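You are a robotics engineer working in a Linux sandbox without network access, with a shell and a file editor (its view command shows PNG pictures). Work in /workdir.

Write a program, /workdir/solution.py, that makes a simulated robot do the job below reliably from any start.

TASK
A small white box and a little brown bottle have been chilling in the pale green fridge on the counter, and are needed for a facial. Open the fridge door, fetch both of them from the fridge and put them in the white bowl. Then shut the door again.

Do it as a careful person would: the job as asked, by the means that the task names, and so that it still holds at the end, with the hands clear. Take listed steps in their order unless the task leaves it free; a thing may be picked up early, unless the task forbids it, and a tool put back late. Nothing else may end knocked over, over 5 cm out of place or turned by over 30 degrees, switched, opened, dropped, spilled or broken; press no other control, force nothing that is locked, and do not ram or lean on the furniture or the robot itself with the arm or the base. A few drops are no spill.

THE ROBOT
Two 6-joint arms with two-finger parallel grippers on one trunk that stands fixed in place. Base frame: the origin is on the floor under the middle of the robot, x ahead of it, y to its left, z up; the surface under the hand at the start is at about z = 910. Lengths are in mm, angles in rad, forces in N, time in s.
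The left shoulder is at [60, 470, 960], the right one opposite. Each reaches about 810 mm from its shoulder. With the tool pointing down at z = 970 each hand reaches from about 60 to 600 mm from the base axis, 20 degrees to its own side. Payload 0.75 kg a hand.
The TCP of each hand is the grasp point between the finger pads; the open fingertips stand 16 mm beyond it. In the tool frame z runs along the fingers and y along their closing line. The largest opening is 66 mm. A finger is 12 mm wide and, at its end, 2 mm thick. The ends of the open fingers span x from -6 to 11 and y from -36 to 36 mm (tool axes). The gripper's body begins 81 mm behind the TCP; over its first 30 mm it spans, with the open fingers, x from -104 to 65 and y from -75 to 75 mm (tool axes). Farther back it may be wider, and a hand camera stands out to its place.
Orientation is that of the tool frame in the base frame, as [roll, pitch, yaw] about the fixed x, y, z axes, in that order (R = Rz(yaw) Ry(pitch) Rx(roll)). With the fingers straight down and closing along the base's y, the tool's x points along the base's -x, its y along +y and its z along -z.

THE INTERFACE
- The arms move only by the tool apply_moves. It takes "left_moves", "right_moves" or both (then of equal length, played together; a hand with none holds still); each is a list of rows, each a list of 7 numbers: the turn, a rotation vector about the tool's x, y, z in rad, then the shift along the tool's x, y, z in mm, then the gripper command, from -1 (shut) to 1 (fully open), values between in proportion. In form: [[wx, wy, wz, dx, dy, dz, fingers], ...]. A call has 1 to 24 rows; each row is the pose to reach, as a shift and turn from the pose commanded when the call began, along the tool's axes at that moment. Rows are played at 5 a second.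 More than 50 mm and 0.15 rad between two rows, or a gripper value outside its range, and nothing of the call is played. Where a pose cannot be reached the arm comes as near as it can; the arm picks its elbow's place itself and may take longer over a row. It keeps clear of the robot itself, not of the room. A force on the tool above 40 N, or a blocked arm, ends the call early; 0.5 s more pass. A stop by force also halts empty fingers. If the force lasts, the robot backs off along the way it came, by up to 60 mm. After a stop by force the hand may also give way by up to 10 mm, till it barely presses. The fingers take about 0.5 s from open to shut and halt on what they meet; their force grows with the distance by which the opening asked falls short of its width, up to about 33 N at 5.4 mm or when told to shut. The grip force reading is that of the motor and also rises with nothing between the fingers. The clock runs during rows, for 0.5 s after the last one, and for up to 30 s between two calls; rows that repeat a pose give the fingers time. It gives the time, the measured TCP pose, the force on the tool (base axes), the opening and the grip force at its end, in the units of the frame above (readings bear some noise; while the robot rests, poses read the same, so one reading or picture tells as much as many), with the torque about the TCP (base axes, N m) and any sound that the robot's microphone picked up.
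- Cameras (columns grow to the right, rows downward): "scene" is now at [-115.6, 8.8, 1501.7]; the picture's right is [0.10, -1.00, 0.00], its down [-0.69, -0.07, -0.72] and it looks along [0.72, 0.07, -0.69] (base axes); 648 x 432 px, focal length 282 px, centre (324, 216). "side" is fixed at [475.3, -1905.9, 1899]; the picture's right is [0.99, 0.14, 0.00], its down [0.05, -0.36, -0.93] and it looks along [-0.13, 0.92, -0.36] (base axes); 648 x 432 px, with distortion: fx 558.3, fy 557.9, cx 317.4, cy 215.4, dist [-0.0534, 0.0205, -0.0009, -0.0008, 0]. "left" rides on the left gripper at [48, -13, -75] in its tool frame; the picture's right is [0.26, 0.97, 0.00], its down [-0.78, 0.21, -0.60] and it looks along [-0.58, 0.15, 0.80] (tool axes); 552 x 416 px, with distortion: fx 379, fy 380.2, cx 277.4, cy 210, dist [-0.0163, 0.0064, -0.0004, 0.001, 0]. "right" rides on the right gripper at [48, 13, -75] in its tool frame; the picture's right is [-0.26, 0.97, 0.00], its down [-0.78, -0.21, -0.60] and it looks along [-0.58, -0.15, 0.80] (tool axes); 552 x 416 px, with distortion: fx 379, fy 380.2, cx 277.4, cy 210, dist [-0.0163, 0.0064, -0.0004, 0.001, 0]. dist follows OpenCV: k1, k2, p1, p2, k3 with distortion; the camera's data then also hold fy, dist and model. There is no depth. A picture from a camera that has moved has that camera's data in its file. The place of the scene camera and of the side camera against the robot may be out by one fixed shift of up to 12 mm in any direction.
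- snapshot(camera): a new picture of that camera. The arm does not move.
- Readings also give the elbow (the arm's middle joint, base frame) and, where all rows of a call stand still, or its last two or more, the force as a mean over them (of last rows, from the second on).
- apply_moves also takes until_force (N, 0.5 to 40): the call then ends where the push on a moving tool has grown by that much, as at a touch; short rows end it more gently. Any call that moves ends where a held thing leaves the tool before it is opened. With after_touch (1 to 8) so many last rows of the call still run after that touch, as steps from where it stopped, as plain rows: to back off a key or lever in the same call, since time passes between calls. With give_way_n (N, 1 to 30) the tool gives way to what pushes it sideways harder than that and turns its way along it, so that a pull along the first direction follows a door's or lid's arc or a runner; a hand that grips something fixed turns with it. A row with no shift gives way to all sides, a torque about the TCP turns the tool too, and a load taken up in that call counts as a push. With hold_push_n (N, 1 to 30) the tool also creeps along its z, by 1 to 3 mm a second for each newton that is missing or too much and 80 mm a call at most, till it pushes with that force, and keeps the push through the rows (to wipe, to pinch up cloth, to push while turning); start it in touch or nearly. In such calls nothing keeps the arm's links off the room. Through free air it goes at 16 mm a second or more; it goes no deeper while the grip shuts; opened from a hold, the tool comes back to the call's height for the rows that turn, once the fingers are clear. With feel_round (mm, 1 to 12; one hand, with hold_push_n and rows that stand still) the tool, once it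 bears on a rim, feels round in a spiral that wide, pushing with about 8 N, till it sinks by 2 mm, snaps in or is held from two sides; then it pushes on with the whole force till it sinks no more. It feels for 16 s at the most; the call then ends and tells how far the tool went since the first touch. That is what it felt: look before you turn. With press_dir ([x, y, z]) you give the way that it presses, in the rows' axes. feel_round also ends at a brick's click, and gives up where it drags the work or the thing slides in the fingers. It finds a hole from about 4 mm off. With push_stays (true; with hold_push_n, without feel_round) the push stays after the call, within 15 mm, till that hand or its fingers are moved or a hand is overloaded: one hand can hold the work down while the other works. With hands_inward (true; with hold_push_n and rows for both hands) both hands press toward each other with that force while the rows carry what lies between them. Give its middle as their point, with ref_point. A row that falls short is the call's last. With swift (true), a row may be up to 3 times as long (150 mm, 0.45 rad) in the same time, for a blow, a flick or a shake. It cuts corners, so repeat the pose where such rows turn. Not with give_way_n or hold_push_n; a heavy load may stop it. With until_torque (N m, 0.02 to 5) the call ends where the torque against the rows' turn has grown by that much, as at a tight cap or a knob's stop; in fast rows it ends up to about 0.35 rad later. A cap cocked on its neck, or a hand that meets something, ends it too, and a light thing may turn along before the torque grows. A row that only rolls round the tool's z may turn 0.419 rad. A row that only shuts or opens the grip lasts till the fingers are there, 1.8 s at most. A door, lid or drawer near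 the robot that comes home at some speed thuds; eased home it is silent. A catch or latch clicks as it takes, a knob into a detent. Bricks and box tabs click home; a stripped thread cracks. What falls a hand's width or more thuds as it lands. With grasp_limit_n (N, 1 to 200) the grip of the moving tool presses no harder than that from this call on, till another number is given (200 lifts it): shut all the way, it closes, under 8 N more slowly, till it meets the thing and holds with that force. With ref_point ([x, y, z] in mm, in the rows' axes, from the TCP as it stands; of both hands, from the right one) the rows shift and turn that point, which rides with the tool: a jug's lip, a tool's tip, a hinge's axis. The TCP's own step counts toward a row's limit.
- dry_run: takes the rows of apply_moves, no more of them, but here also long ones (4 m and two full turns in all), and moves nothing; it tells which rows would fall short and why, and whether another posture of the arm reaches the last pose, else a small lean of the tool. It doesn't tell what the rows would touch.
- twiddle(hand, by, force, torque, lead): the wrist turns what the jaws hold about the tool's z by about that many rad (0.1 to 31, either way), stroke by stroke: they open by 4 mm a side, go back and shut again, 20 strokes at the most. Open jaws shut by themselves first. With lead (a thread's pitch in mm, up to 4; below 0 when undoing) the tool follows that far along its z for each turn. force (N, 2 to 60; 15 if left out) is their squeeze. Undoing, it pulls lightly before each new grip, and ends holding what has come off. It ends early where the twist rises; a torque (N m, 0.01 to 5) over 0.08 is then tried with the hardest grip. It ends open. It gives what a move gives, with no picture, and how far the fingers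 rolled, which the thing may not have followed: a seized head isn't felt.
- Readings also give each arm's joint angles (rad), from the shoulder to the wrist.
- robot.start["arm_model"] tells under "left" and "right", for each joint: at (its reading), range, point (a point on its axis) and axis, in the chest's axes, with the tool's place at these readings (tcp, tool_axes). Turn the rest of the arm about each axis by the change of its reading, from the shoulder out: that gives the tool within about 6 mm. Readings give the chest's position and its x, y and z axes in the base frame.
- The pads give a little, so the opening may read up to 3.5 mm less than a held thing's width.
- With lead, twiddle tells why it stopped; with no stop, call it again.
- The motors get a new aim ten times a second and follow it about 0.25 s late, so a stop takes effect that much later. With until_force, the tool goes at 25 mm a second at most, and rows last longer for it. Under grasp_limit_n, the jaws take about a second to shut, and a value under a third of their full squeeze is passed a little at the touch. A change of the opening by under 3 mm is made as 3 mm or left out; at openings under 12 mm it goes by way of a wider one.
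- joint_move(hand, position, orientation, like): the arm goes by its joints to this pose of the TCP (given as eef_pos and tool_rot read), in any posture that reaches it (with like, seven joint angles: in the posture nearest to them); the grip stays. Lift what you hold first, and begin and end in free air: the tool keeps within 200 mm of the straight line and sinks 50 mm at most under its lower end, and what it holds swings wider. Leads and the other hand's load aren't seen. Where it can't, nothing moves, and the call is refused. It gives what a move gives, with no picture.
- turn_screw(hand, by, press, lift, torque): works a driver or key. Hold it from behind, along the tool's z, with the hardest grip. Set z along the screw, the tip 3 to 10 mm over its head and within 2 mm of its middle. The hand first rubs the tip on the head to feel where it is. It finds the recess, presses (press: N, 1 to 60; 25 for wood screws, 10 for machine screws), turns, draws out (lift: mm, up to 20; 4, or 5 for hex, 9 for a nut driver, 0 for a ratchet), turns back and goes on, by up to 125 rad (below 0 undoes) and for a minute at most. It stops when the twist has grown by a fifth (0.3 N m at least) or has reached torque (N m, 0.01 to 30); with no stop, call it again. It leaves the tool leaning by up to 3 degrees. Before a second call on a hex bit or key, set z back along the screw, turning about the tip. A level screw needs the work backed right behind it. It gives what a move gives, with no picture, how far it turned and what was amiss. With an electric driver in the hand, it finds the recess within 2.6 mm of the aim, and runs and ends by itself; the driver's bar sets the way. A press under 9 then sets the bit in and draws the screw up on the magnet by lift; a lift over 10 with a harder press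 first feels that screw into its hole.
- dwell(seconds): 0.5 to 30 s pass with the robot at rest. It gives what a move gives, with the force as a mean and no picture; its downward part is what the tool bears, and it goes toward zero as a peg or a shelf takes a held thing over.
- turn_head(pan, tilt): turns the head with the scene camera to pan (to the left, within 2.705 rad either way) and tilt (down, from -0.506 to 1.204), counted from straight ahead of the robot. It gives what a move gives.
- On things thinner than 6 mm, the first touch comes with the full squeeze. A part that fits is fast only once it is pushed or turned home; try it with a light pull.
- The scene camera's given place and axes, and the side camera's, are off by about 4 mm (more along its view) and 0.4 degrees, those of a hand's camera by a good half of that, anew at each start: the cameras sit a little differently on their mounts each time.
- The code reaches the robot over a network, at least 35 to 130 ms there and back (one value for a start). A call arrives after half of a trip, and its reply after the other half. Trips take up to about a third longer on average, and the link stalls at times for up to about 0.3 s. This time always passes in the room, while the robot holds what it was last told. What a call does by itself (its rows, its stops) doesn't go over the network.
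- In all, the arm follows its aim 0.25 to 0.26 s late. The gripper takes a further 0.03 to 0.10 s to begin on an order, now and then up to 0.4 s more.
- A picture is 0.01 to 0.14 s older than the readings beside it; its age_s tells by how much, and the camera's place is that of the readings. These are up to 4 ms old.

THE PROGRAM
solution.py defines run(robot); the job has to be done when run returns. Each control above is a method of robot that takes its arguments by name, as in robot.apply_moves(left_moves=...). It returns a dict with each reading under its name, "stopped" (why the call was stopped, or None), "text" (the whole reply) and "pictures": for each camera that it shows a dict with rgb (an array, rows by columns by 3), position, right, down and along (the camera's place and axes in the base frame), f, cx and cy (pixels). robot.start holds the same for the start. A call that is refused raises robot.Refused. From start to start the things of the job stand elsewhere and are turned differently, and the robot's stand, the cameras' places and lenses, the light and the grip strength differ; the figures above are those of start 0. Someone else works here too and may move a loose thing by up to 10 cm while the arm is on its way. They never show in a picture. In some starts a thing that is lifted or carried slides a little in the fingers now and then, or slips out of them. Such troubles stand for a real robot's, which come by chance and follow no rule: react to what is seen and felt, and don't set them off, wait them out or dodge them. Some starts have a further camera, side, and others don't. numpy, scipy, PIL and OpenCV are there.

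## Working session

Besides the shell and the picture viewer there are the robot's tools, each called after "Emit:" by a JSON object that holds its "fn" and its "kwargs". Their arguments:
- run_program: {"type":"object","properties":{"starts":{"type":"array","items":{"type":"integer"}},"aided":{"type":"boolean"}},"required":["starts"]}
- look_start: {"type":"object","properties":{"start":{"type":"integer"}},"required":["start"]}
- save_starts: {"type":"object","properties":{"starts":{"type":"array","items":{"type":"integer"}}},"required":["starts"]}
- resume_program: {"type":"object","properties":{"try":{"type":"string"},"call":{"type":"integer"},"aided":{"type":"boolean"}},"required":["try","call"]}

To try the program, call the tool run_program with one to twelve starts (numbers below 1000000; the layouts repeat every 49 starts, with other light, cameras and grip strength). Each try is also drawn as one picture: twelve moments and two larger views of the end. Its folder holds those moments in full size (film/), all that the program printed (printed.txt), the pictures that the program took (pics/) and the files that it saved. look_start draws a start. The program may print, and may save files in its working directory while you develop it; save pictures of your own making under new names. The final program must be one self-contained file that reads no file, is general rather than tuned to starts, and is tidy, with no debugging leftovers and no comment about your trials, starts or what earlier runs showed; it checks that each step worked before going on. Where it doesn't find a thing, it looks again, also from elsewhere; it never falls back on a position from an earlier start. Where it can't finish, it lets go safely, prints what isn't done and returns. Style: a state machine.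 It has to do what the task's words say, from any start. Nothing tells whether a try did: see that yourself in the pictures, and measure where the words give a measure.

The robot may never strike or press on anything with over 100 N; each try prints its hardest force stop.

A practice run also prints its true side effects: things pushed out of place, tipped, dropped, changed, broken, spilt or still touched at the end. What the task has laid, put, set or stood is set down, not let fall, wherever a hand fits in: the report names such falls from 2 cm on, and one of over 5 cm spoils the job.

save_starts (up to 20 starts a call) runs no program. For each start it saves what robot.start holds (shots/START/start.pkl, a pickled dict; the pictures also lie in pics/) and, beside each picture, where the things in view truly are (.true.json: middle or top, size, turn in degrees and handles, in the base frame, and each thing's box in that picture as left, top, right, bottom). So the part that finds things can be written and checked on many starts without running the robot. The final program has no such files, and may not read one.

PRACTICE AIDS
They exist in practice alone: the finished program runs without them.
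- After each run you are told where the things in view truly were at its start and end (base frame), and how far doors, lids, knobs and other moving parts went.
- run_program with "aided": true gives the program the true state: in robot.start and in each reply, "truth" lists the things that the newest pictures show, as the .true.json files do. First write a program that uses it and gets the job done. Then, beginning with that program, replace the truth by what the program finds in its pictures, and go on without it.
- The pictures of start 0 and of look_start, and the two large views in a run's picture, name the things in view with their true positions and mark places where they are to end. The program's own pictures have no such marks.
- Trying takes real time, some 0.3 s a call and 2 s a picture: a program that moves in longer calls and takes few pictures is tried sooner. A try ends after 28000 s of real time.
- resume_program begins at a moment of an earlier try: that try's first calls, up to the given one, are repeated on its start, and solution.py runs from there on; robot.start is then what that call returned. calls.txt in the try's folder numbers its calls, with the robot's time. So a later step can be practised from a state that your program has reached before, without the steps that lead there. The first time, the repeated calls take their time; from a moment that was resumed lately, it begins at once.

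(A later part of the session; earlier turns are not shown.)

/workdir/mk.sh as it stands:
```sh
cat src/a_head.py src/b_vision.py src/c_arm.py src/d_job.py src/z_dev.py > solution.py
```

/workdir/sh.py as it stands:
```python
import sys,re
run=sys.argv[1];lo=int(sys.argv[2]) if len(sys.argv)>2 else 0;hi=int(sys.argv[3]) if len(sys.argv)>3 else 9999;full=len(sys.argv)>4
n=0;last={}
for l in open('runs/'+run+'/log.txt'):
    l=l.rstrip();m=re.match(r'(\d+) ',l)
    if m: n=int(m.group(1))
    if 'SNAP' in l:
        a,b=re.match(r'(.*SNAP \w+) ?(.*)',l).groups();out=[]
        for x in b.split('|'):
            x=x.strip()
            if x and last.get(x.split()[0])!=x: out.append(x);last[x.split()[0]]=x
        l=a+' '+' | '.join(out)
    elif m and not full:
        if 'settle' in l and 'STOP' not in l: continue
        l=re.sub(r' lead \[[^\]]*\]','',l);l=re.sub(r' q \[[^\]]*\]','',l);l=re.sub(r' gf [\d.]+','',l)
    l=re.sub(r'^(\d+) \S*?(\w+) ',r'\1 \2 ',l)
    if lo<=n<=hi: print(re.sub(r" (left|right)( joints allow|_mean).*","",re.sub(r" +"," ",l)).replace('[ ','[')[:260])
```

```bash
cd /workdir && sh mk.sh; for s in 16 32; do echo "=== $s"; python3 sh.py 044_start$s | awk '/!! (lift|place)/{f=1} f' | grep -v "see_cab\|see_bowl\|withdraw\|travel\|see_in_f\|look_at" | cut -c1-170 | head -62; done
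```

```text
=== 16
!! lift: the bottle slipped out of the fingers
== find_item
85 grip l t107 at [465.7 61.4 1098.8] err [0.7 -1.6 3.1] F [-9.4 13.3 -4.3] w 46.0
89 overview SNAP scene bottle [420, 64, 924] -62.0 90
== search
90 sight_bowl l t114 at [403.5 319.3 1074.2] err [-2.9 -1.8 3.1] F [-2.4 -1.3 5.5] w 66.0
91 overview SNAP scene 
92 look SNAP left 
 spot_bowl [1.2 -8.5 0.8] [-4.6 0.2 0. ] q0.97
 marks bottle 0
95 overview SNAP scene 
 see_anywhere bottle False True 707 [412. 68. 924.5] [-0.9 -0.5 0. ] s0.47 q0.92
 see_anywhere bottle False False 668 [352. 56. 956.5] [0. 0. 1.] s0.20 q0.56
 see_anywhere bottle True True 681 [562. 76.2 972.5] [0.3 -1. 0. ] s0.03 q0.14
 see_anywhere bottle True False 428 [581.9 67.9 1004.5] [0. 0. 1.] s0.01 q0.00
== pick
 plan bottle merit 7.7 0.0 45.0 0.0 room 16 stretch 549
97 joint_move l t123 at [338.6 238.8 1160.4] err [58.6 -61.2 -39.6] F [-6.6 11.4 -8.3] w 66.0
98 pick l t126 at [319.5 1.3 965.3] err [-1.3 -2.5 -21.7] F [6.5 -31.8 0.3] w 66.0
101 look SNAP left 
 item [10.7 -9.7 -4. ] [0.3 -3.1 -0.8] q0.67
102 pick l t130 at [366.4 29.8 953. ] err [-1.4 2.3 -8.9] F [8.3 -26.4 -0.8] w 66.0
105 look SNAP left 
 item [7.4 -12.8 -2.6] [7.3 0.2 -1.4] q0.61
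106 pick l t135 at [383.6 35.1 939.6] err [0.8 -0.2 -2.3] F [2.1 -8.2 -1.2] w 52.0
107 look SNAP left 
 item [6.7 -11.8 -3. ] [5.9 0.2 -1.7] q0.58
108 pick l t137 at [393.7 41.1 929.4] err [-3.9 -3.7 5.3] F [2.7 -19.5 5.2] w 51.2
109 grip l t139 at [398.4 44.4 928.8] err [0.8 -0.4 4.7] F [1.4 -4.4 0.4] w 15.0
== lift
110 carry l t140 at [397.7 46.1 941.3] err [2. 2.3 -12.8] F [0.4 -0.9 -8.7] w 15.0
111 carry l t143 at [390.8 38.4 1052.7] err [2.6 -1.4 8.6] F [-9.8 26.8 -9.3] w 15.0
== place
114 joint_move l t150 at [279.9 296.1 1198.3] err [-17.5 92.9 18.3] F [0.8 -9.1 7.5] w 15.0
115 carry l t151 at [278.9 300.3 1062.2] err [-1.1 0.3 4.4] F [-2.9 -0.9 6. ] w 15.0
116 carry l t153 at [337.5 315.3 1056.5] err [-3.8 2. -1.3] F [-7.2 7.1 -3.9] w 15.0
117 overview SNAP scene bottle [347, 322, 1033] 133.0 2
118 look SNAP left 
 held [5.1 -1.7 6.4] [-1.6 1.3 -2.9] q0.48
 spot_bowl [3.8 -4.5 3.9] [-4. -0.3 -0.2] q0.78
 rest (np.float64(5.7), np.float64(44.5), array([15.2, -0.8, 75. ]), 1)
119 carry l t156 at [456.7 328.7 1065.4] err [-3.5 1.7 -3.5] F [-10.5 4.5 -3.4] w 15.0
120 overview SNAP scene bottle [465, 335, 1040] 133.0 2
121 look SNAP left bottle [466, 335, 1040] 133.0 2
 held [6.5 -2.2 7.5] [2.1 -1.3 -3.5] q0.45
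 spot_bowl [3.8 -4.5 3.9] [-3. -1.4 -0. ] q0.52
 rest (np.float64(5.9), np.float64(46.0), array([13.2, -1.2, 74.9]), 1)
122 carry l t159 at [462.3 326.5 1013.2] err [-1.2 -0.5 2.4] F [-2. -0.1 4.2] w 15.0
124 carry l t161 at [466.7 327.6 986.9] err [0.2 0.3 1.1] F [0.6 -1.8 6.1] w 15.0
125 grip l t163 at [466.3 327.4 985.2] err [-0.2 0.1 -0.6] F [0.6 -1.4 5.4] w 31.0
126 place l t164 at [444.8 326.7 1020.9] err [2.5 1.8 -15.1] F [1.9 0.1 -8.1] w 31.0
127 sight_bowl l t166 at [411.9 321.6 1066.4] err [3.4 -2.5 -7.5] F [11.5 -7.4 0.8] w 66.0
128 overview SNAP scene bottle [474, 335, 961] 133.0
129 look SNAP left 
 spot_bowl [1.6 -8.8 0.7] [-4.6 0.2 -0. ] q0.99
 marks bottle 1241
== find_item
130 grip l t167 at [411.6 321.8 1066.2] err [3.1 -2.3 -7.7] F [11.1 -5.9 0.2] w 66.0
133 overview SNAP scene 
== pick
 plan box merit 15.3 -10.0 20.0 0.0 room 17 stretch 573
134 pick l t174 at [454.1 -10.5 1071.4] err [-0.7 -1.2 -7.2] F [-9.4 15.5 -1.1] w 66.0
=== 32
!! place: the bottle slipped out of the fingers
== find_item
87 grip l t105 at [279.6 217.3 1066.3] err [3.1 -5.9 7.3] F [0.9 3.6 -0.9] w 46.2
90 overview SNAP scene bottle [408, 82, 957] 79.0
== search
91 sight_bowl l t110 at [335.3 205.8 1076.1] err [-1.8 0.4 4.1] F [-1.5 -1.2 6.6] w 65.9
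92 overview SNAP scene 
93 look SNAP left 
 spot_bowl [3. 1.8 1.9] [1.9 0. 0. ] q1.00
 marks bottle 0
96 overview SNAP scene 
 see_anywhere bottle False True 577 [432. 80. 924.5] [1. 0.3 0. ] s0.54 q0.92
 see_anywhere bottle False False 569 [400. 80. 956.5] [0. 0. 1.] s0.56 q0.95
 see_anywhere bottle True True 676 [508.3 44.1 972.5] [1. 0.3 0. ] s0.09 q0.19
 see_anywhere bottle True False 412 [476.3 44.5 1004.5] [0. 0. 1.] s0.05 q0.23
98 look SNAP left 
 votes [(np.float64(1.33), array([432. , 80. , 924.5]), 90, False), (np.float64(1.71), array([400. , 80. , 956.5]), 0, False)]
== pick
 plan bottle merit 14.8 -75.0 60.0 0.0 room 26 stretch 471
101 joint_move l t123 at [339. 241. 1158.1] err [59. -59. -41.9] F [-11.1 4.2 -11.1] w 65.9
102 pick l t125 at [390.3 133.4 1065.5] err [0.1 2.5 1.4] F [2.7 -2. 7.8] w 65.9
104 look SNAP left 
 item [7.8 3.1 1.7] [3. -2. 0.1] q0.59
105 pick l t128 at [400.9 107.2 1025.3] err [0.5 -0. 1.6] F [2.6 -1.2 5.9] w 65.9
106 look SNAP left 
 item [7.9 2.8 2.6] [1.2 -2.4 0.1] q0.59
107 pick l t129 at [403.9 92.2 998.3] err [-0.4 -0.8 -0.3] F [2.8 -0.3 6.4] w 45.9
108 look SNAP left 
 item [8.2 2. 6.7] [-1.2 -2.2 0.2] q0.61
109 pick l t131 at [406.4 82.3 975.9] err [-1.5 1.3 -5.2] F [-7.8 8.6 -0.2] w 45.9
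111 grip l t134 at [407.8 79.8 979.6] err [-0.1 -1.2 -1.5] F [-8.1 6.4 -0.6] w 25.1
== lift
112 carry l t135 at [407.6 80. 996.7] err [0.1 -2.4 -14.4] F [-6.2 4.5 -7.9] w 24.6
113 carry l t137 at [408.8 81.7 1080.8] err [2.9 -6.5 -20.3] F [-4. 2.2 -9.4] w 24.6
== place
119 carry l t154 at [278.9 300.7 1064. ] err [-1.1 0.7 5.1] F [-0.2 -0.1 5.9] w 24.0
120 carry l t156 at [276.7 273.4 1058.6] err [0.2 50.9 -0.3] F [-1. 0.8 -0.1] w 0.0 STOP stopped in row 2 (left hand): the held thing left the tool; the commanded pose is
!! place: the bottle slipped out of the fingers
== find_item
121 grip l t157 at [276.7 273.5 1058.5] err [0. 0.1 3.9] F [0.7 -2.9 1. ] w 45.9
124 overview SNAP scene bottle [111, 219, 847] -22.0 90
== search
125 sight_bowl l t161 at [334.5 208.3 1082.9] err [-2.3 2.9 11. ] F [-1.6 -2.9 6.4] w 65.9
126 overview SNAP scene 
127 look SNAP left 
 spot_bowl [2.9 2. 2.1] [1.9 0.1 -0. ] q1.00
 marks bottle 0
130 overview SNAP scene 
 see_anywhere bottle True True 673 [508.1 44.1 972.5] [1. 0.3 0. ] s0.10 q0.19
 see_anywhere bottle True False 409 [476.1 44.4 1004.5] [0. 0. 1.] s0.05 q0.16
132 look SNAP left 
 see_anywhere bottle False True 2582 [582.9 -214. 926.6] [-0.7 0.7 0. ] s0.13 q0.11
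 see_anywhere bottle False False 2665 [442.9 -62. 958.6] [0. 0. 1.] s0.09 q0.09
 see_anywhere bottle True True 1960 [670.7 24.2 974.6] [1. 0. 0.] s0.27 q0.26
 see_anywhere bottle True False 2071 [602.9 41. 1006.6] [0. 0. 1.] s0.19 q0.21
134 look SNAP left 
 see_anywhere bottle False True 5684 [226.9 14. 926.6] [-0.5 -0.9 0. ] s0.21 q0.23
 see_anywhere bottle False False 5057 [230.9 10. 958.6] [0. 0. 1.] s0.24 q0.23
 see_anywhere bottle True True 290 [491. 46.3 974.6] [1. 0.3 0. ] s0.08 q0.10
 see_anywhere bottle True False 71 [486.8 30.4 1006.6] [0. 0. 1.] s0.01 q0.00
136 look SNAP left 
 see_anywhere bottle False True 6113 [550.9 158. 926.6] [-0.3 1. 0. ] s0.21 q0.28
```

```bash
cd /workdir && python3 sh.py 044_start8 | awk '/!! (lift|place)/{f=1} f' | grep -v "see_cab\|see_bowl\|withdraw\|travel\|see_in_f\|look_at\|see_anyw\|sight_bowl\|SNAP left $\|SNAP scene $" | cut -c1-150 | head -128
```

```text
!! place: the bottle slipped out of the fingers
== find_item
93 grip l t113 at [422.5 340.7 1057.8] err [2.8 -2.8 9.2] F [9. -6.9 0.2] w 45.9
96 overview SNAP scene bottle [560, 215, 924] 125.0 90
== search
 spot_bowl [-2.1 31.7 -7.5] [0.9 1.8 0. ] q1.00
 marks bottle 0
 votes [(np.float64(0.95), array([548. , 180. , 924.5]), 90, False), (np.float64(0.86), array([480. , 168. , 956.5]), 0, False)]
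== pick
 plan bottle merit 7.7 0.0 45.0 0.0 room 16 stretch 429
107 joint_move l t132 at [338.8 240.4 1158.6] err [58.8 -59.6 -41.4] F [-6.1 8.3 -8.7] w 66.0
108 pick l t134 at [441. 206.3 973.7] err [-0.6 -1.8 1.5] F [0.6 -2.4 6.8] w 66.0
 item [-10. 36.3 -13.1] [3.1 13.8 5.8] q0.59
110 pick l t137 at [472.2 210.2 955.1] err [-3.8 0.8 -3.6] F [-10.5 10.9 -1.1] w 66.0
 item [-13.8 34.4 -9.8] [-1.3 14.7 9.6] q0.55
113 pick l t139 at [493.8 207.4 941.5] err [0. -0.1 0.4] F [-10.7 11.2 0. ] w 52.4
 item [-15.3 33.3 -8.2] [1.3 22.8 21.3] q0.50
115 pick l t141 at [511.8 207.5 927.8] err [-0.1 2.9 0.3] F [-11.2 12.9 -0.6] w 52.4
116 grip l t144 at [511.9 206.4 927.6] err [0. 1.8 0.1] F [-5.1 6.7 1.8] w 0.0
!! pick: the fingers missed the bottle
== find_item
117 grip l t145 at [512.3 205.9 927.7] err [0.4 1.3 0.2] F [0.8 -1.5 3.1] w 51.8
120 joint_move l t152 at [280.6 296.9 1199.5] err [-57.1 36.9 19.5] F [3.2 -8.4 8.1] w 51.8
121 overview SNAP scene bottle [563, 215, 924] 135.0 90
== search
 spot_bowl [-2.6 31.2 -7.5] [0.8 1.9 -0. ] q1.00
 marks bottle 0
 votes [(np.float64(0.87), array([556. , 176. , 924.5]), 90, False), (np.float64(0.8), array([484. , 160. , 956.5]), 0, False)]
== pick
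 plan bottle merit 7.7 0.0 45.0 0.0 room 16 stretch 437
133 joint_move l t170 at [338. 240.9 1157.6] err [58. -59.1 -42.4] F [-7.1 8.1 -7.1] w 65.7
134 pick l t172 at [447.4 204.7 972.5] err [-2.2 0.6 0.3] F [0.3 -2.9 6.1] w 65.7
 item [1.9 35.7 -18.6] [-2.1 12.6 7.2] q0.53
136 pick l t174 at [492.4 204.9 949.8] err [-3.5 0.9 -3. ] F [-10.4 10.2 -2.3] w 65.7
 item [-8.2 32.8 -12. ] [-1.1 13.8 12.2] q0.46
139 pick l t177 at [508.4 202. 935.8] err [0.8 2. -2.8] F [-10.3 10.9 -0.4] w 52.1
 item [-13.8 31.7 -8.6] [0.7 23.2 24.9] q0.54
142 pick l t180 at [521.6 197.9 927.1] err [-0.4 0.2 -0.1] F [-11.4 13. -1. ] w 52.1
143 grip l t183 at [521.6 196.7 926.8] err [-0.4 -1. -0.4] F [-8.1 8.5 0.5] w 0.6
!! pick: the fingers missed the bottle
== find_item
144 grip l t184 at [521.9 196.7 927.1] err [-0.1 -1. -0.1] F [-5.8 6.3 1.7] w 52.4
147 joint_move l t191 at [280.2 297.3 1199.5] err [-61.5 40.8 19.5] F [1.8 -9.1 8.6] w 52.4
148 overview SNAP scene bottle [566, 216, 924] 148.0 90
== search
 spot_bowl [-2.6 30.7 -7.2] [0.8 1.8 -0. ] q1.00
 marks bottle 0
== pick
 plan bottle merit 7.7 0.0 45.0 0.0 room 16 stretch 454
157 joint_move l t204 at [337.6 241.1 1157.8] err [57.6 -58.9 -42.2] F [-7.4 8.1 -8.4] w 66.0
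158 pick l t206 at [464.7 196.1 973.9] err [-0.9 -0. 1.7] F [1.1 -3.7 7. ] w 66.0
 item [-10.8 35.5 -15.8] [3.3 12.3 -3.2] q0.36
160 pick l t208 at [495.3 209.2 950.2] err [-3.5 2.6 -5.3] F [-11.2 7.2 1.6] w 66.0
 item [-19.5 38.7 -9.5] [6.8 15.9 8.2] q0.36
163 pick l t211 at [511.9 201.6 941.5] err [-0.2 1.6 -0.2] F [-9.7 11.8 0. ] w 52.1
 item [-14.7 34.9 -11.7] [3.6 26. 18.4] q0.39
165 pick l t213 at [537.1 195.9 924.8] err [0.5 0.7 -0.2] F [-11.2 12.4 0.5] w 52.1
166 grip l t216 at [537.5 195.6 924.8] err [0.9 0.4 -0.2] F [-7. 6.9 0.5] w 0.0
!! pick: the fingers missed the bottle
== find_item
167 grip l t217 at [536.9 195.4 924.5] err [0.3 0.2 -0.5] F [-4.3 4.1 2.3] w 52.1
170 joint_move l t224 at [280.5 297.3 1199.7] err [-65.2 39.7 19.7] F [1.3 -8.2 8.2] w 52.1
171 overview SNAP scene bottle [577, 223, 924] 160.0 90
== search
 spot_bowl [-2.8 31.1 -7.5] [0.8 1.9 -0. ] q1.00
 marks bottle 0
== pick
 plan bottle merit -12.3 -180.0 45.0 0.0 room 16 stretch 474
180 joint_move l t237 at [339. 239.6 1158.9] err [59. -60.4 -41.1] F [-5.6 9.2 -9.2] w 66.0
181 pick l t239 at [447.8 163.9 973.1] err [-1.5 -0. 0.9] F [0.9 -3.1 5.9] w 66.0
 item [24.2 65.2 -13.4] [-6.5 11.5 21.6] q0.40
183 pick l t242 at [522.8 193. 953.8] err [-3.3 1. -4.4] F [-13.8 14.4 -2. ] w 66.0
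 item [26.3 77.3 -11.3] [0.7 5.9 52.1] q0.58
186 pick l t246 at [546.8 190.4 938.2] err [-15.4 -12.5 2.4] F [-6.7 -8.2 8.5] w 50.2
189 look SNAP left door [416, -77, 1070] 96.0 | fridge [723, 49, 1065] -91.0 | bottle [577, 228, 924] 162.0 90 | box [602, 32, 1010] 89.0
 item [21.5 75.2 -11.5] [9.3 6.4 59.1] q0.58
190 pick l t249 at [549.3 200.1 922.9] err [-17.6 -16. 7.1] F [3. -26.5 16.1] w 49.9
191 grip l t251 at [558.3 220.1 921.8] err [-8.6 4. 6. ] F [7.4 -18.6 16.4] w 29.4
== lift
192 carry l t253 at [555.9 227.9 922.3] err [-10.4 13.9 -23.5] F [15.8 -19.6 0.1] w 29.4
194 carry l t256 at [531.9 235.1 1000.3] err [-32.1 29.2 -35.5] F [-1.3 -0.5 -9.4] w 29.1
== place
199 carry l t270 at [275.9 305.1 1062.9] err [-4.1 5.1 13.4] F [-2.7 -1.3 6.4] w 29.1
200 carry l t272 at [412.9 348.6 1059.8] err [-8.8 4.4 10.3] F [-9.8 5.1 -5. ] w 28.8
201 overview SNAP scene door [416, -72, 1070] 96.8 | bowl [507, 346, 938] 72.0 | fridge [725, 50, 1065] -93.0 | bottle [428, 339, 1046] -9.0 140 | box
202 look SNAP left bottle [428, 340, 1046] -9.0 140
 held [11.9 0.8 -23.1] [0.1 -6.6 0.1] q0.34
 spot_bowl [-7.4 24.6 -11.7] [0.9 3.2 0. ] q0.80
 rest (np.float64(5.7), np.float64(47.5), array([24.6, 4.2, 72.2]), 1)
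203 carry l t275 at [519.4 366.7 1064. ] err [-9. 2.8 13.5] F [-11.8 4.9 -7.4] w 28.8
204 overview SNAP scene bottle [533, 359, 1049] -8.0 142
205 look SNAP left bottle [534, 359, 1049] -8.0 142
 held [10.2 0.2 -23.8] [0.5 -9.1 -3.4] q0.41
 spot_bowl [-7.4 24.6 -11.7] [-2. -1.8 -0. ] q0.39
 rest (np.float64(5.0), np.float64(56.5), array([28.2, 5.7, 49.8]), 5)
206 carry l t278 at [535.3 364.9 990.3] err [-1.6 -1.3 20.2] F [0. -0.9 5.8] w 28.5
209 carry l t282 at [540.1 366.8 953.2] err [0.2 0.1 8.1] F [1.3 -1.5 7.7] w 28.2
210 grip l t283 at [540.4 367.4 952.4] err [0.5 0.7 7.3] F [1.1 -0.2 5.8] w 44.0
211 place l t284 at [519.6 368.1 987.4] err [-1.2 4.4 -11.9] F [-0.2 0.5 -9. ] w 44.0
213 overview SNAP scene bowl [551, 356, 938] 65.0 | bottle [554, 356, 930] 84.0 88
 spot_bowl [2.7 31.7 -8.4] [2.6 2. -0.1] q0.70
 marks bottle 1500
== find_item
215 grip l t288 at [466.7 358.2 1054.8] err [-0.5 4.1 -3.5] F [11. -5. 0.5] w 66.0
== pick
 plan box merit 15.7 -5.0 22.5 0.0 room 16 stretch 561
219 pick l t295 at [521. 68.7 1089. ] err [-4.2 3.7 21.4] F [-10.8 13.4 -2.8] w 66.0
 item [8.3 35.8 -12.2] [0.9 -0.1 4.2] q0.92
223 pick l t298 at [571.3 66.6 1061.5] err [-1. -0.3 11. ] F [-13.9 15.3 -1.5] w 66.0
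 item [10.4 32.7 -11.1] [0.7 0.6 4. ] q0.91
227 pick l t302 at [602.8 60.7 1051.2] err [0.7 0.5 11.1] F [-15.5 15.8 -2. ] w 66.0
 item [10.3 30.5 -10.8] [0.9 1.1 4. ] q0.87
231 pick l t305 at [624. 54.7 1042.7] err [-1.1 -0.1 11.9] F [-17.3 17. -2.3] w 66.0
234 grip l t310 at [626.4 53.9 1042.2] err [1.3 -0.9 11.4] F [-0.9 0. 3.1] w 35.6
== lift
235 carry l t311 at [625.7 54.2 1050.1] err [3.3 -1. -10.7] F [-5.6 7.4 -7.5] w 35.3
236 carry l t312 at [608. 56. 1060.9] err [5.8 -1.9 -11.9] F [19.3 -19.2 0.2] w 35.3
237 carry l t314 at [537.4 64.3 1091.1] err [3.8 -3. -9.7] F [14.4 -16.4 1. ] w 35.3
== place
241 carry l t320 at [272.4 303.8 1113.8] err [-7.6 3.8 11.2] F [-0.3 -6.3 4.7] w 35.3
242 carry l t321 at [445.9 363.4 1113. ] err [-10.9 7.1 10.4] F [-10.9 4.7 -4.5] w 35.3
243 overview SNAP scene box [432, 344, 1079] 104.0 2
244 look SNAP left box [433, 344, 1080] 104.0 2
 held [-10.1 1.3 0.1] [7.3 3.5 1.6] q0.86
 rest (np.float64(5.7), np.float64(20.5), array([-13.1, -0. , 102.9]), 1)
245 carry l t323 at [531.8 381.9 1130.2] err [-11.6 6.2 10.7] F [-11.9 2.7 -3.3] w 35.3
246 overview SNAP scene box [519, 361, 1096] 105.0 1
 held [-10.2 1. -0.5] [7.2 3.9 1.6] q0.72
```

```bash
cd /workdir && ls && wc -l src/* && cat src/a_head.py
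```

```text
bowlpics.pkl
bowlrims.pkl
cam.py
e1.py
e2.py
e3.py
e4.py
ed.py
final_037.py
kin.py
lg.py
lib0.py
lib1.py
lyingpics.pkl
m.png
m2.png
mk.sh
mkfinal.py
mont.py
pics
pk.py
rep.py
runs
sh.py
shots
solution.py
src
src_014
src_015
src_019
src_023
src_026
src_030
src_031
src_032
src_034
src_037
src_044
start0
summ.py
t1.py
t10.py
t11.py
t12.py
t13.py
t14.py
t15.py
t16.py
t17.py
t18.py
t19.py
t2.py
t20.py
t21.py
t22.py
t23.py
t24.py
t25.py
t26.py
t27.py
t28.py
t29.py
t3.py
t30.py
t31.py
t32.py
t33.py
t34.py
t35.py
t36.py
t37.py
t38.py
t39.py
t4.py
t40.py
t41.py
t42.py
t43.py
t44.py
t45.py
t46.py
t47.py
t48.py
t49.py
t5.py
t50.py
t51.py
t52.py
t6.py
t7.py
t8.py
t9.py
tv.py
vis.py
x1.py
x2.py
x3.py
x4.py
x5.py
x6.py
x7.py
x8.py
x9.py
   79 src/a_head.py
  277 src/b_vision.py
  175 src/c_arm.py
  885 src/d_job.py
   44 src/z_dev.py
 1460 total
"""Fetch the bottle and the box from the little fridge, stand them in the bowl, shut the door.

The head camera finds things roughly; each hand then finds them again with its own camera,
because a hand truly lies some way from where its motors say it is. Lengths are in mm and
angles in degrees.
"""
import copy
from collections import Counter

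import cv2
import numpy as np
from scipy.ndimage import gaussian_filter1d
from scipy.spatial.transform import Rotation


# ---------------------------------------------------------------- geometry

def vec(*values):
    return np.array(values, float)


def unit(v):
    return v / np.linalg.norm(v)


def flat(v):
    return vec(v[0], v[1], 0)


def turn(axis, degrees):
    return Rotation.from_rotvec(np.asarray(axis, float) * np.radians(degrees)).as_matrix()


def spin(degrees):
    return turn(UP, degrees)


def bearing(v):
    return np.degrees(np.arctan2(v[1], v[0]))


def tool(heading, pitch, roll=0):
    """Tool axes for fingers that point along a heading and down from level by pitch."""
    return spin(heading) @ turn((0, 1, 0), 90 + pitch) @ spin(roll)


def span(half, step):
    """Steps from -half to half, zero among them."""
    return step * np.arange(-(half // step), half // step + 1)


def grid(*axes):
    return np.stack(np.meshgrid(*axes, indexing='ij'), -1).reshape(-1, len(axes)).astype(float)


def cuboid(low, high):
    return grid(*zip(low, high))


def rounded(low, high, radius):
    ways = np.array([unit(w) for w in grid(*[(-1, 0, 1)] * 3) if w.any()])
    corners = cuboid(np.add(low, radius), np.subtract(high, radius))
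    return (corners[:, None] + radius * ways).reshape(-1, 3)


def lathe(profile, sides=24):
    a = np.linspace(0, 2 * np.pi, sides, endpoint=False)
    return np.concatenate([np.c_[r * np.cos(a), r * np.sin(a), np.full(sides, z)] for r, z in profile])


def tube(centres, radius):
    ball = lathe([(radius * np.cos(a), radius * np.sin(a)) for a in np.linspace(-np.pi / 2, np.pi / 2, 7)], 12)
    return (np.array(centres, float)[:, None] + ball).reshape(-1, 3)


UP = vec(0, 0, 1)
LEVEL = np.eye(3)
COUNTER = 910.0
```

```bash
cd /workdir && cat src/d_job.py | head -420
```

```text
# ---------------------------------------------------------------- room for the hand

FRIDGE_BLOCKS = [((-140, 110, 0), (140, 135, 310)), ((-140, -135, 0), (140, -110, 310)),
                 ((-140, -135, 0), (140, 135, FRIDGE_FLOOR)), ((-140, -135, 285), (140, 135, 310)),
                 ((-130, -110, 186), (140, 110, 194)), ((110, -135, 0), (140, 135, 310))]
HAND_BODY = np.concatenate([grid((-20, 20), span(75, 15), (-81, -96, -111)), cuboid((40, -30, -88), (65, 30, -68)),
                            grid(np.linspace(-104, -50, 7), span(22, 22), (-90, -81)), cuboid((-111, -22, -116), (-75, 22, -96)),
                            lathe([(35, -130), (35, -165), (35, -200)], 8)])


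def finger_points(opening):
    return np.array([(x * a, y * (opening / 2 + b), z) for x in (-1, 1) for y in (-1, 1)
                     for a, b, z in ((6, 2, 16), (14, 9, 0), (21, 16, -16), (28, 22, -32), (25, 28, -60))])


def gap_to_block(points, low, high):
    beyond = np.maximum(np.subtract(low, points), np.subtract(points, high))
    return (np.linalg.norm(np.maximum(beyond, 0), axis=1) + np.minimum(beyond.max(1), 0)).min()


def gap_to_column(points, radius, low, high):
    beyond = np.c_[np.linalg.norm(points[:, :2], axis=1) - radius, np.maximum(low - points[:, 2], points[:, 2] - high)]
    return (np.linalg.norm(np.maximum(beyond, 0), axis=1) + np.minimum(beyond.max(1), 0)).min()


def height_over_bowl(points):
    """How far points, given from the bowl's foot, could sink before one meets the bowl or the counter."""
    surface = np.interp(np.linalg.norm(points[:, :2], axis=1), (42, 50, 60, 67, 73, 80), (BOWL_FLOOR, 14, 31, BOWL_HEIGHT, BOWL_HEIGHT, 0))
    return (points[:, 2] - surface).min()


# ---------------------------------------------------------------- the two things to fetch

class Item:
    """A thing to fetch. It is taken near its top, by fingers that lean toward its foot; lying, it may be taken by either end."""

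    def __init__(self):
        self.pose = self.way_out = None
        self.inside, self.in_bowl = True, False
        self.false_leads = []

    @property
    def lying(self):
        return self.pose.lean > 45

    @property
    def astray(self):
        """Whether it has been moved and is neither in the bowl nor seen in the fridge."""
        return bool(self.way_out) and not self.in_bowl and not (self.pose and self.inside)

    @property
    def opening(self):
        return WIDE if self.pose is None else min(WIDE, self.snug_opening + 6 * self.lying)

    def grip_pose(self, pose, around, lean, roll):
        if self.lying:
            rot = turn(pose.rot[:, 2], roll) @ tool(bearing(-pose.rot[:, 2]) + around, 90 - lean)
            return pose.at(UP * self.grip_height * (1 if abs(around) < 90 else -1)) - rot[:, 2] * (5 + abs(roll) / 5), rot
        rot = pose.rot @ tool(around, lean, 180)
        return pose.at(UP * self.grip_height) + rot[:, 2] * self.depth, rot

    def misfit(self, around):
        """What speaks against coming from this side."""
        if not self.lying:
            return self.misfit_standing(around)
        aslant = abs((around + 90) % 180 - 90)
        return 0.15 * aslant + 100 * (aslant > 30) + self.misfit_head_down * (abs(around) > 90)

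    def is_held(self, width):
        return self.widths[0] < width < self.widths[1]

    def untried(self, spots, lying):
        """Those of the spots where it hasn't been sought in vain."""
        for lead in self.false_leads:
            if (lead.lean > 45) == lying:
                spots = spots[np.linalg.norm(spots - lead.pos, axis=1) > 40]
        return spots


class Bottle(Item):
    name, hull, in_hand = 'bottle', FLASK, BOTTLE
    radius, half_width, half_height = 15, 14.5, 46.5
    grip_height, depth, snug_opening, squeeze, widths = 20.5, 3, 46, 15, (5, 32)
    misfit_head_down, rolls = 20, (0, -15, 15)

    def model(self, inside, lying, from_foot=False):
        return BOTTLE_FROM_FOOT if from_foot else BOTTLE

    def least_share(self):
        return 0.33 if self.lying else 0.42

    def has_colour(self, cool, red):
        return red > 0.22

    def headings(self, step):
        return [0]

    def headings_in_hand(self, width, around):
        return [0]

    def misfit_standing(self, around):
        return 0


class Box(Item):
    name, hull, in_hand = 'box', CARTON, [('white', LID), ('paper', CARTON), ('blue', LABEL)]
    radius, half_width, half_height = 22, 16.5, 52.5
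    grip_height, depth, snug_opening, squeeze, widths = 33.5, 6, WIDE, 8, (26, 51)
    misfit_head_down, rolls = 0, (0,)

    def model(self, inside, lying, from_foot=False):
        faces = [('white' if inside else 'pale', CARTON)]
        return faces + [('blue', LABEL)] if inside and not lying else faces

    def least_share(self):
        return 0.42 if self.inside else 0.65

    def has_colour(self, cool, red):
        return (cool > 0.25) & (red < -0.08)

    def headings(self, step):
        return span(48, step)

    def headings_in_hand(self, width, around):
        return [0, 7] if width < 39 else span(16, 8) - around

    def misfit_standing(self, around):
        return 0.05 * abs((around + 45) % 90 - 45)


# ---------------------------------------------------------------- the job

AJAR, HANDOVER, DOOR_OPEN = 8.0, 28.0, 95.0
OUT_OF_PLACE = 43.0
HEAD_POSES = ((0.12, 0.7), (-0.05, 0.62), (0.35, 0.8), (0.12, 0.5))
WAITING = vec(280, 300, 1200), tool(-5, 30, 180)
LYING = [spin(a) @ turn((0, 1, 0), 90) for a in range(0, 360, 15)]


class Job:
    """The states are the methods from `survey` on; each returns the name of the next one."""

    def __init__(self, robot):
        self.robot = robot
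        self.left, self.right = Arm(robot, 'left'), Arm(robot, 'right')
        self.items = [Bottle(), Box()]
        self.item = self.plan = None
        self.fridge = self.bowl = self.before = None
        self.bowl_shift = self.item_shift = self.bowl_slid = vec(0, 0, 0)
        self.askew = LEVEL
        self.angle = 0.0
        self.on_handle, self.lifted = None, False
        self.fetching = self.pulling = self.door_is_shut = True
        self.tries = Counter()

    # -- looking with the head

    def overview(self):
        view = View(self.robot.snapshot(camera='scene')['pictures']['scene'])
        for link in self.left.links() + self.right.links():
            view.hide_black(link)
        return view

    def overviews(self):
        """The usual picture, then others with the head turned elsewhere."""
        yield self.overview()
        for pan, tilt in HEAD_POSES[1:]:
            self.robot.turn_head(pan=pan, tilt=tilt)
            view = self.overview()
            self.robot.turn_head(pan=HEAD_POSES[0][0], tilt=HEAD_POSES[0][1])
            yield view

    def see_bowl(self, view, reach=130):
        guess = self.bowl or Pose(vec(420, 230, COUNTER))
        bowl, share, score = find_on_counter(view, BOWL, guess, reach, 0)
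        log('   see_bowl', bowl.pos, 'q%.2f s%.2f' % (share, score))
        if share > 0.6 and score > 0.3:
            self.bowl = bowl
        return self.bowl is bowl

    def fit_cabinet(self, view, *angles):
        """The fridge's pose and the share of its outline that agrees, leaving out the door at these angles."""
        view = view.copy()
        for angle in angles:
            view.hide(door_pose(self.fridge, angle).at(DOOR[0][1]))
        fridge, share, score = find_on_counter(view, CABINET if min(angles) > 50 else CABINET[:1], self.fridge, 50, 20)
        log('   see_cabinet', fridge.pos, round(fridge.yaw, 1), 'q%.2f s%.2f' % (share, score))
        return fridge, share if score > 0.17 else 0

    def see_cabinet(self, view):
        fridge, share = self.fit_cabinet(view, self.angle)
        if share > (0.33 if self.angle > 50 else 0.55):
            self.fridge = fridge
        return self.fridge is fridge

    def see_door(self):
        """Measure the door's angle; the hands have to be away from it. The hinge is taken to have stayed, unless it plainly hasn't."""
        for view in self.overviews():
            guess = door_pose(self.fridge, self.angle)
            rough, _ = search(view, DOOR, guess.pos[None], [spin(a) @ guess.rot for a in span(45, 1)], spacing=4)
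            door, share = fit(view, DOOR, rough, (1.5, 1.5, 0.7), (0.2, 0.2, 3), (5, 4, 3, 2.5))
            moved, moved_share, _ = find_on_counter(view, DOOR, guess, 35, 30)
            log('   see_door', door.pos, round(door.yaw, 1), 'q%.2f' % share, 'free', moved.pos, round(moved.yaw, 1), 'q%.2f' % moved_share)
            if moved_share > max(share + 0.12, 0.35):
                door, share, self.angle = moved, moved_share, moved.yaw - self.fridge.yaw
                self.see_cabinet(view)
                self.fridge = Pose(door.pos - self.fridge.rot @ HINGE, self.fridge.rot)
            if share > 0.35:
                self.angle = door.yaw - self.fridge.yaw
                self.see_bowl(view)
                return
        raise Trouble("I can't see the door")

    def see_in_fridge(self, view, item):
        spots = item.untried(self.fridge.at(grid(np.arange(-132, 80, 4), span(96, 3), [FRIDGE_FLOOR + item.half_height])), False)
        model = item.model(True, False)
        pose, score = search(view, model, spots, [self.fridge.rot], gap=1.5, spacing=2.5)
        log('   see_in_fridge', item.name, pose.pos, 's%.2f' % score)
        item.pose, item.inside = fit(view, model, pose, (5, 5, 0.5), (0.1, 0.1, 0.1), (2, 1.5))[0] if score > 0.28 else None, True

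    def see_anywhere(self, view, item, gap, shift=0):
        """Ways in which the item may be standing or lying, on the counter or the fridge's floor: merit, pose, and whether inside."""
        view.hide(self.bowl.at(BOWL[0][1]) + shift, int(gap))
        for other in self.items:
            if other is not item and other.pose:
                view.hide(other.pose.at(other.hull) + shift, int(gap))
        counter = grid(np.arange(220, 700, 4), np.arange(-320, self.bowl.pos[1] + 160, 4), [COUNTER])
        local = self.fridge.local(counter)
        counter = counter[(np.abs(local[:, :2]) > (150, 145)).any(1) & (local[:, 0] > COUNTER_EDGE - 20) & (local[:, 0] < 0)]
        floor = self.fridge.at(grid(np.arange(-136, 80, 4), span(96, 4), [FRIDGE_FLOOR]))
        leads = []
        for inside, surface in ((False, counter), (True, floor)):
            for lying, height, turns in ((True, item.half_width, LYING), (False, item.half_height, [spin(a) for a in item.headings(15)])):
                spots, model = item.untried(surface + UP * height, lying) + shift, item.model(inside, lying)
                spots = spots[view.shows(spots)]
                if len(spots):
                    pose, score = search(view, model, spots, turns, gap, 2 * gap)
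                    share = fit(view, model, pose, (6, 6, 4), (4, 4, 6), (1.5 * gap, gap, max(1.5, gap / 2)))[1]
                    log('   see_anywhere', item.name, inside, lying, len(spots), pose.pos, pose.rot[:, 2], 's%.2f q%.2f' % (score, share))
                    leads.append((min(share, 2 * score) + 0.05 * lying, pose.moved(-shift), inside))
        return sorted((lead for lead in leads if lead[0] > 0.55), key=lambda lead: -lead[0])

    # -- the door

    def bowl_in_way(self):
        """How far the bowl reaches into the door's sweep."""
        from_hinge = self.fridge.local(self.bowl.pos) - HINGE
        return DOOR_SWEEP + BOWL_RADIUS + 2 - np.hypot(*from_hinge[:2]) if from_hinge[0] < 20 else 0

    @property
    def outward(self):
        """The way to pull the shut door: a little toward the handle's side, so that the fridge doesn't turn."""
        return spin(-12) @ -self.fridge.rot[:, 0]

    def handle(self, angle):
        door = door_pose(self.fridge, angle)
        return Pose(door.at(BAR), door.rot)

    def door_grip(self, arm, angle):
        """The hand's pose on the handle at this angle of the door.

        To pull, the left hand comes from the side and has a finger behind the bar, which would slip out of a straight pinch.
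        To push, it comes from the front and higher up, clear of the filled bowl.
        """
        if arm is self.right:
            heading, pitch = next((pair for pair in ((20, 20), (25, 15), (30, 12), (35, 8))
                                   if arm.stretch(self.handle(0).pos, tool(*pair)) < 577), (40, 5))
            rot, up, depth = tool(heading + (85 - heading) * angle / DOOR_OPEN, pitch + (38 - pitch) * min(1, angle / 40)), -5, -1
        elif self.pulling:
            rot, up, depth = tool(self.fridge.yaw - 58 + 0.65 * angle, 30 + 0.18 * angle), 0, 3
        else:
            rot, up, depth = tool(self.fridge.yaw - 8 + 0.7 * angle, 15), 10, -1
        return self.handle(angle).pos + arm.shift + UP * up + rot[:, 2] * depth, rot

    def sight_handle(self, arm):
        """Learn where the handle is in this arm's readings: how far off from a distance, then how far aside and up from close by.

        A faint outline is believed once two looks agree on it.
        """
        handle, earlier = self.handle(self.angle), None
        from_side = arm is self.left and self.pulling
        rot = self.door_grip(arm, self.angle)[1]
        ahead, level_view = unit(flat(rot[:, 2])), tool(bearing(rot[:, 2]), 36)
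        for back in (230, 200, 170, 140):
            spot = handle.pos + flat(arm.shift) - ahead * back + UP * 10
            log('   far look', back, 'leeway %.0f' % arm.leeway(spot, level_view))
            if arm.leeway(spot, level_view) < 0 and back > 140:
                continue
            arm.move(spot, level_view, step=45, opening=WIDE, rest=1)
            seen, plain = find_handle(arm.look(), handle.moved(flat(arm.shift)), 32, 60, from_side)
            log('   handle far', seen.pos - handle.pos, 'q%.2f' % plain)
            if plain > 1 or plain > 0.6 and earlier and np.linalg.norm(seen.pos - earlier.pos) < 15:
                arm.shift, enough = flat(seen.pos - handle.pos), min(0.92, plain - 0.1)
                break
            earlier = seen
        else:
            raise Trouble("I can't see the handle")
        for back, reach in ((100, 36), (60, 12)):
            pos, rot = self.door_grip(arm, self.angle)
            arm.move(pos - rot[:, 2] * back, rot, rest=1)
            arm.settle()
            view, guess = arm.look(), handle.moved(arm.shift)
            seen, plain = find_handle(view, guess, 0, reach, from_side)
            if plain > enough:
                aside = np.cross(UP, unit(flat(seen.pos - view.pos)))
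                arm.shift = flat(arm.shift) + aside * (aside @ (seen.pos - guess.pos)) + UP * np.clip(0.8 * (seen.pos - handle.pos)[2], -15, 15)
            log('   handle near', seen.pos - handle.pos, 'q%.2f' % plain, 'shift', arm.shift)

    def take_handle(self, arm):
        """Grip the handle, and fit the hand's arc to where the fingers have come to rest."""
        fresh = self.on_handle is not arm
        if not fresh and arm.opening == 0:
            return self.check_handle(arm)
        if fresh:
            self.leave_handle()
            arm.park()
            self.sight_handle(arm)
            pos, rot = self.door_grip(arm, self.angle)
            from_side = arm is self.left and self.pulling
            pos = pos - self.handle(self.angle).rot[:, 0] * 2.5 * from_side
            arm.move(pos - rot[:, 2] * 25, step=20, opening=27 if from_side else 30, rest=1)
            arm.settle()
            self.on_handle = arm
            arm.try_follow([(pos, rot)], step=12)
        arm.grip(0, grasp_limit_n=200)
        self.check_handle(arm)
        axes = self.handle(self.angle).rot
        miss = flat(arm.pos - self.door_grip(arm, self.angle)[0]) @ axes
        if not fresh:
            self.angle -= np.degrees(miss[0] / BAR[1])
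        arm.shift, arm.lead = arm.shift + axes @ (miss * (fresh, 1, 0)), UP * arm.lead[2]
        log('   anchor', miss, 'shift', arm.shift, 'angle %.1f' % self.angle)

    def check_handle(self, arm):
        if not 5 < arm.width < 16:
            raise Trouble('the handle is not between the fingers')

    def leave_handle(self):
        arm, self.on_handle = self.on_handle, None
        if arm:
            arm.relax()
            arm.grip(32)
            clear = arm.goal - arm.goal_rot[:, 2] * 90 + UP * 20
            out = flat(clear - arm.shoulder)
            drawn_in = clear - unit(out) * max(0, np.linalg.norm(out) - 470) + UP * 50
            arm.try_follow([(pos, arm.goal_rot) for pos in (arm.goal - arm.goal_rot[:, 2] * 35, clear, drawn_in)], step=20)
            arm.park()

    def soft_way(self, arm):
        """The part of a pull on the shut door that lies across the arm, where the arm is a soft spring."""
        across = unit(np.cross(UP, arm.pos - arm.shoulder))
        return across * (across @ self.outward)

    def draw_steadily(self, arm):
        """Raise the pull on the handle till the door comes.

        The arm is stiff along its length and soft across it, so each of the two parts of the pull is raised in its own way.
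        """
        start, out = arm.pos.copy(), -self.fridge.rot[:, 0]
        pos, rot = self.door_grip(arm, self.angle)
        inward = unit(flat(arm.shoulder - pos))
        across = np.cross(inward, UP)
        draw, swivel = 2.0, 0.0
        for k in range(20):
            arm.try_follow([arm.swivelled(pos + inward * draw, rot, swivel)])
            log('   advance %.1f R %.1f T %.1f draw %.1f swivel %.1f' % ((arm.pos - start) @ out, -arm.force @ inward, -arm.force @ across, draw, swivel))
            if (arm.pos - start) @ out > 10 + abs(swivel):
                break
            pull, wish = -arm.force @ inward, min(20 + 1.4 * k, np.sqrt(max(0, 35 ** 2 - (arm.force @ across) ** 2)))
            draw += -1.5 if arm.stopped else np.clip((wish - pull) / 6, -1.5, 2.5)
            if pull > wish - 9:
                swivel += 0.45 * self.soft_way(arm) @ across
        for angle, part in ((4, 0.5), (6, 0.2)):
            arm.try_follow([arm.swivelled(*self.door_grip(arm, angle), swivel * part)], step=8)

    def tug(self, arm):
        """Give the handle a short, brisk pull, which the fridge's own mass resists."""
        pos, rot = self.door_grip(arm, self.angle)
        arm.try_follow([(pos + self.outward * (32 + 4 * self.tries['catch']), rot)], step=48)

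    def unlatch(self, arm):
        """Pull the door off its catch, and see that the fridge itself has stayed put."""
        start = arm.pos.copy()
        before, share_before = self.fit_cabinet(self.overview(), 0, AJAR)
        (self.tug if self.tries['catch'] else self.draw_steadily)(arm)
        self.tries['catch'] += 1
        arm.try_follow([self.door_grip(arm, AJAR)], step=8)
        self.check_handle(arm)
        view = self.overview()
        after, share_after = self.fit_cabinet(view, 0, AJAR)
        self.see_bowl(view)
        self.angle = AJAR
        slid = min(share_before, share_after) > 0.45 and np.linalg.norm(after.pos - before.pos) > 10
        log('   slid %.1f' % np.linalg.norm(after.pos - before.pos), 'came %.1f' % ((start - arm.pos) @ self.fridge.rot[:, 0]))
        if slid or (start - arm.pos) @ self.fridge.rot[:, 0] < 15:
            self.swing(arm, 0)
            raise Trouble('the door sticks')

    def swing(self, arm, angle):
        while abs(angle - self.angle) > 0.1:
            end = self.angle + np.clip(angle - self.angle, -32, 32)
            arm.follow([self.door_grip(arm, a) for a in np.linspace(self.angle, end, 9)[1:]], step=25)
            self.angle = end
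            self.check_handle(arm)

    def press_home(self, arm):
        """Ease the door on till its catch clicks, or till something holds the hand back."""
        soft = self.soft_way(arm)
        for k in range(13):
            if arm.heard_click or np.linalg.norm(flat(arm.pos - arm.goal)) > 32:
                break
            pos, rot = self.door_grip(arm, max(4.5 - 1.2 * k, -5))
            if not arm.try_follow([(pos - soft * 5 * max(0, k - 2), rot)]):
                break
        self.angle = 0.0

    # -- the items

    def wanted(self):
```

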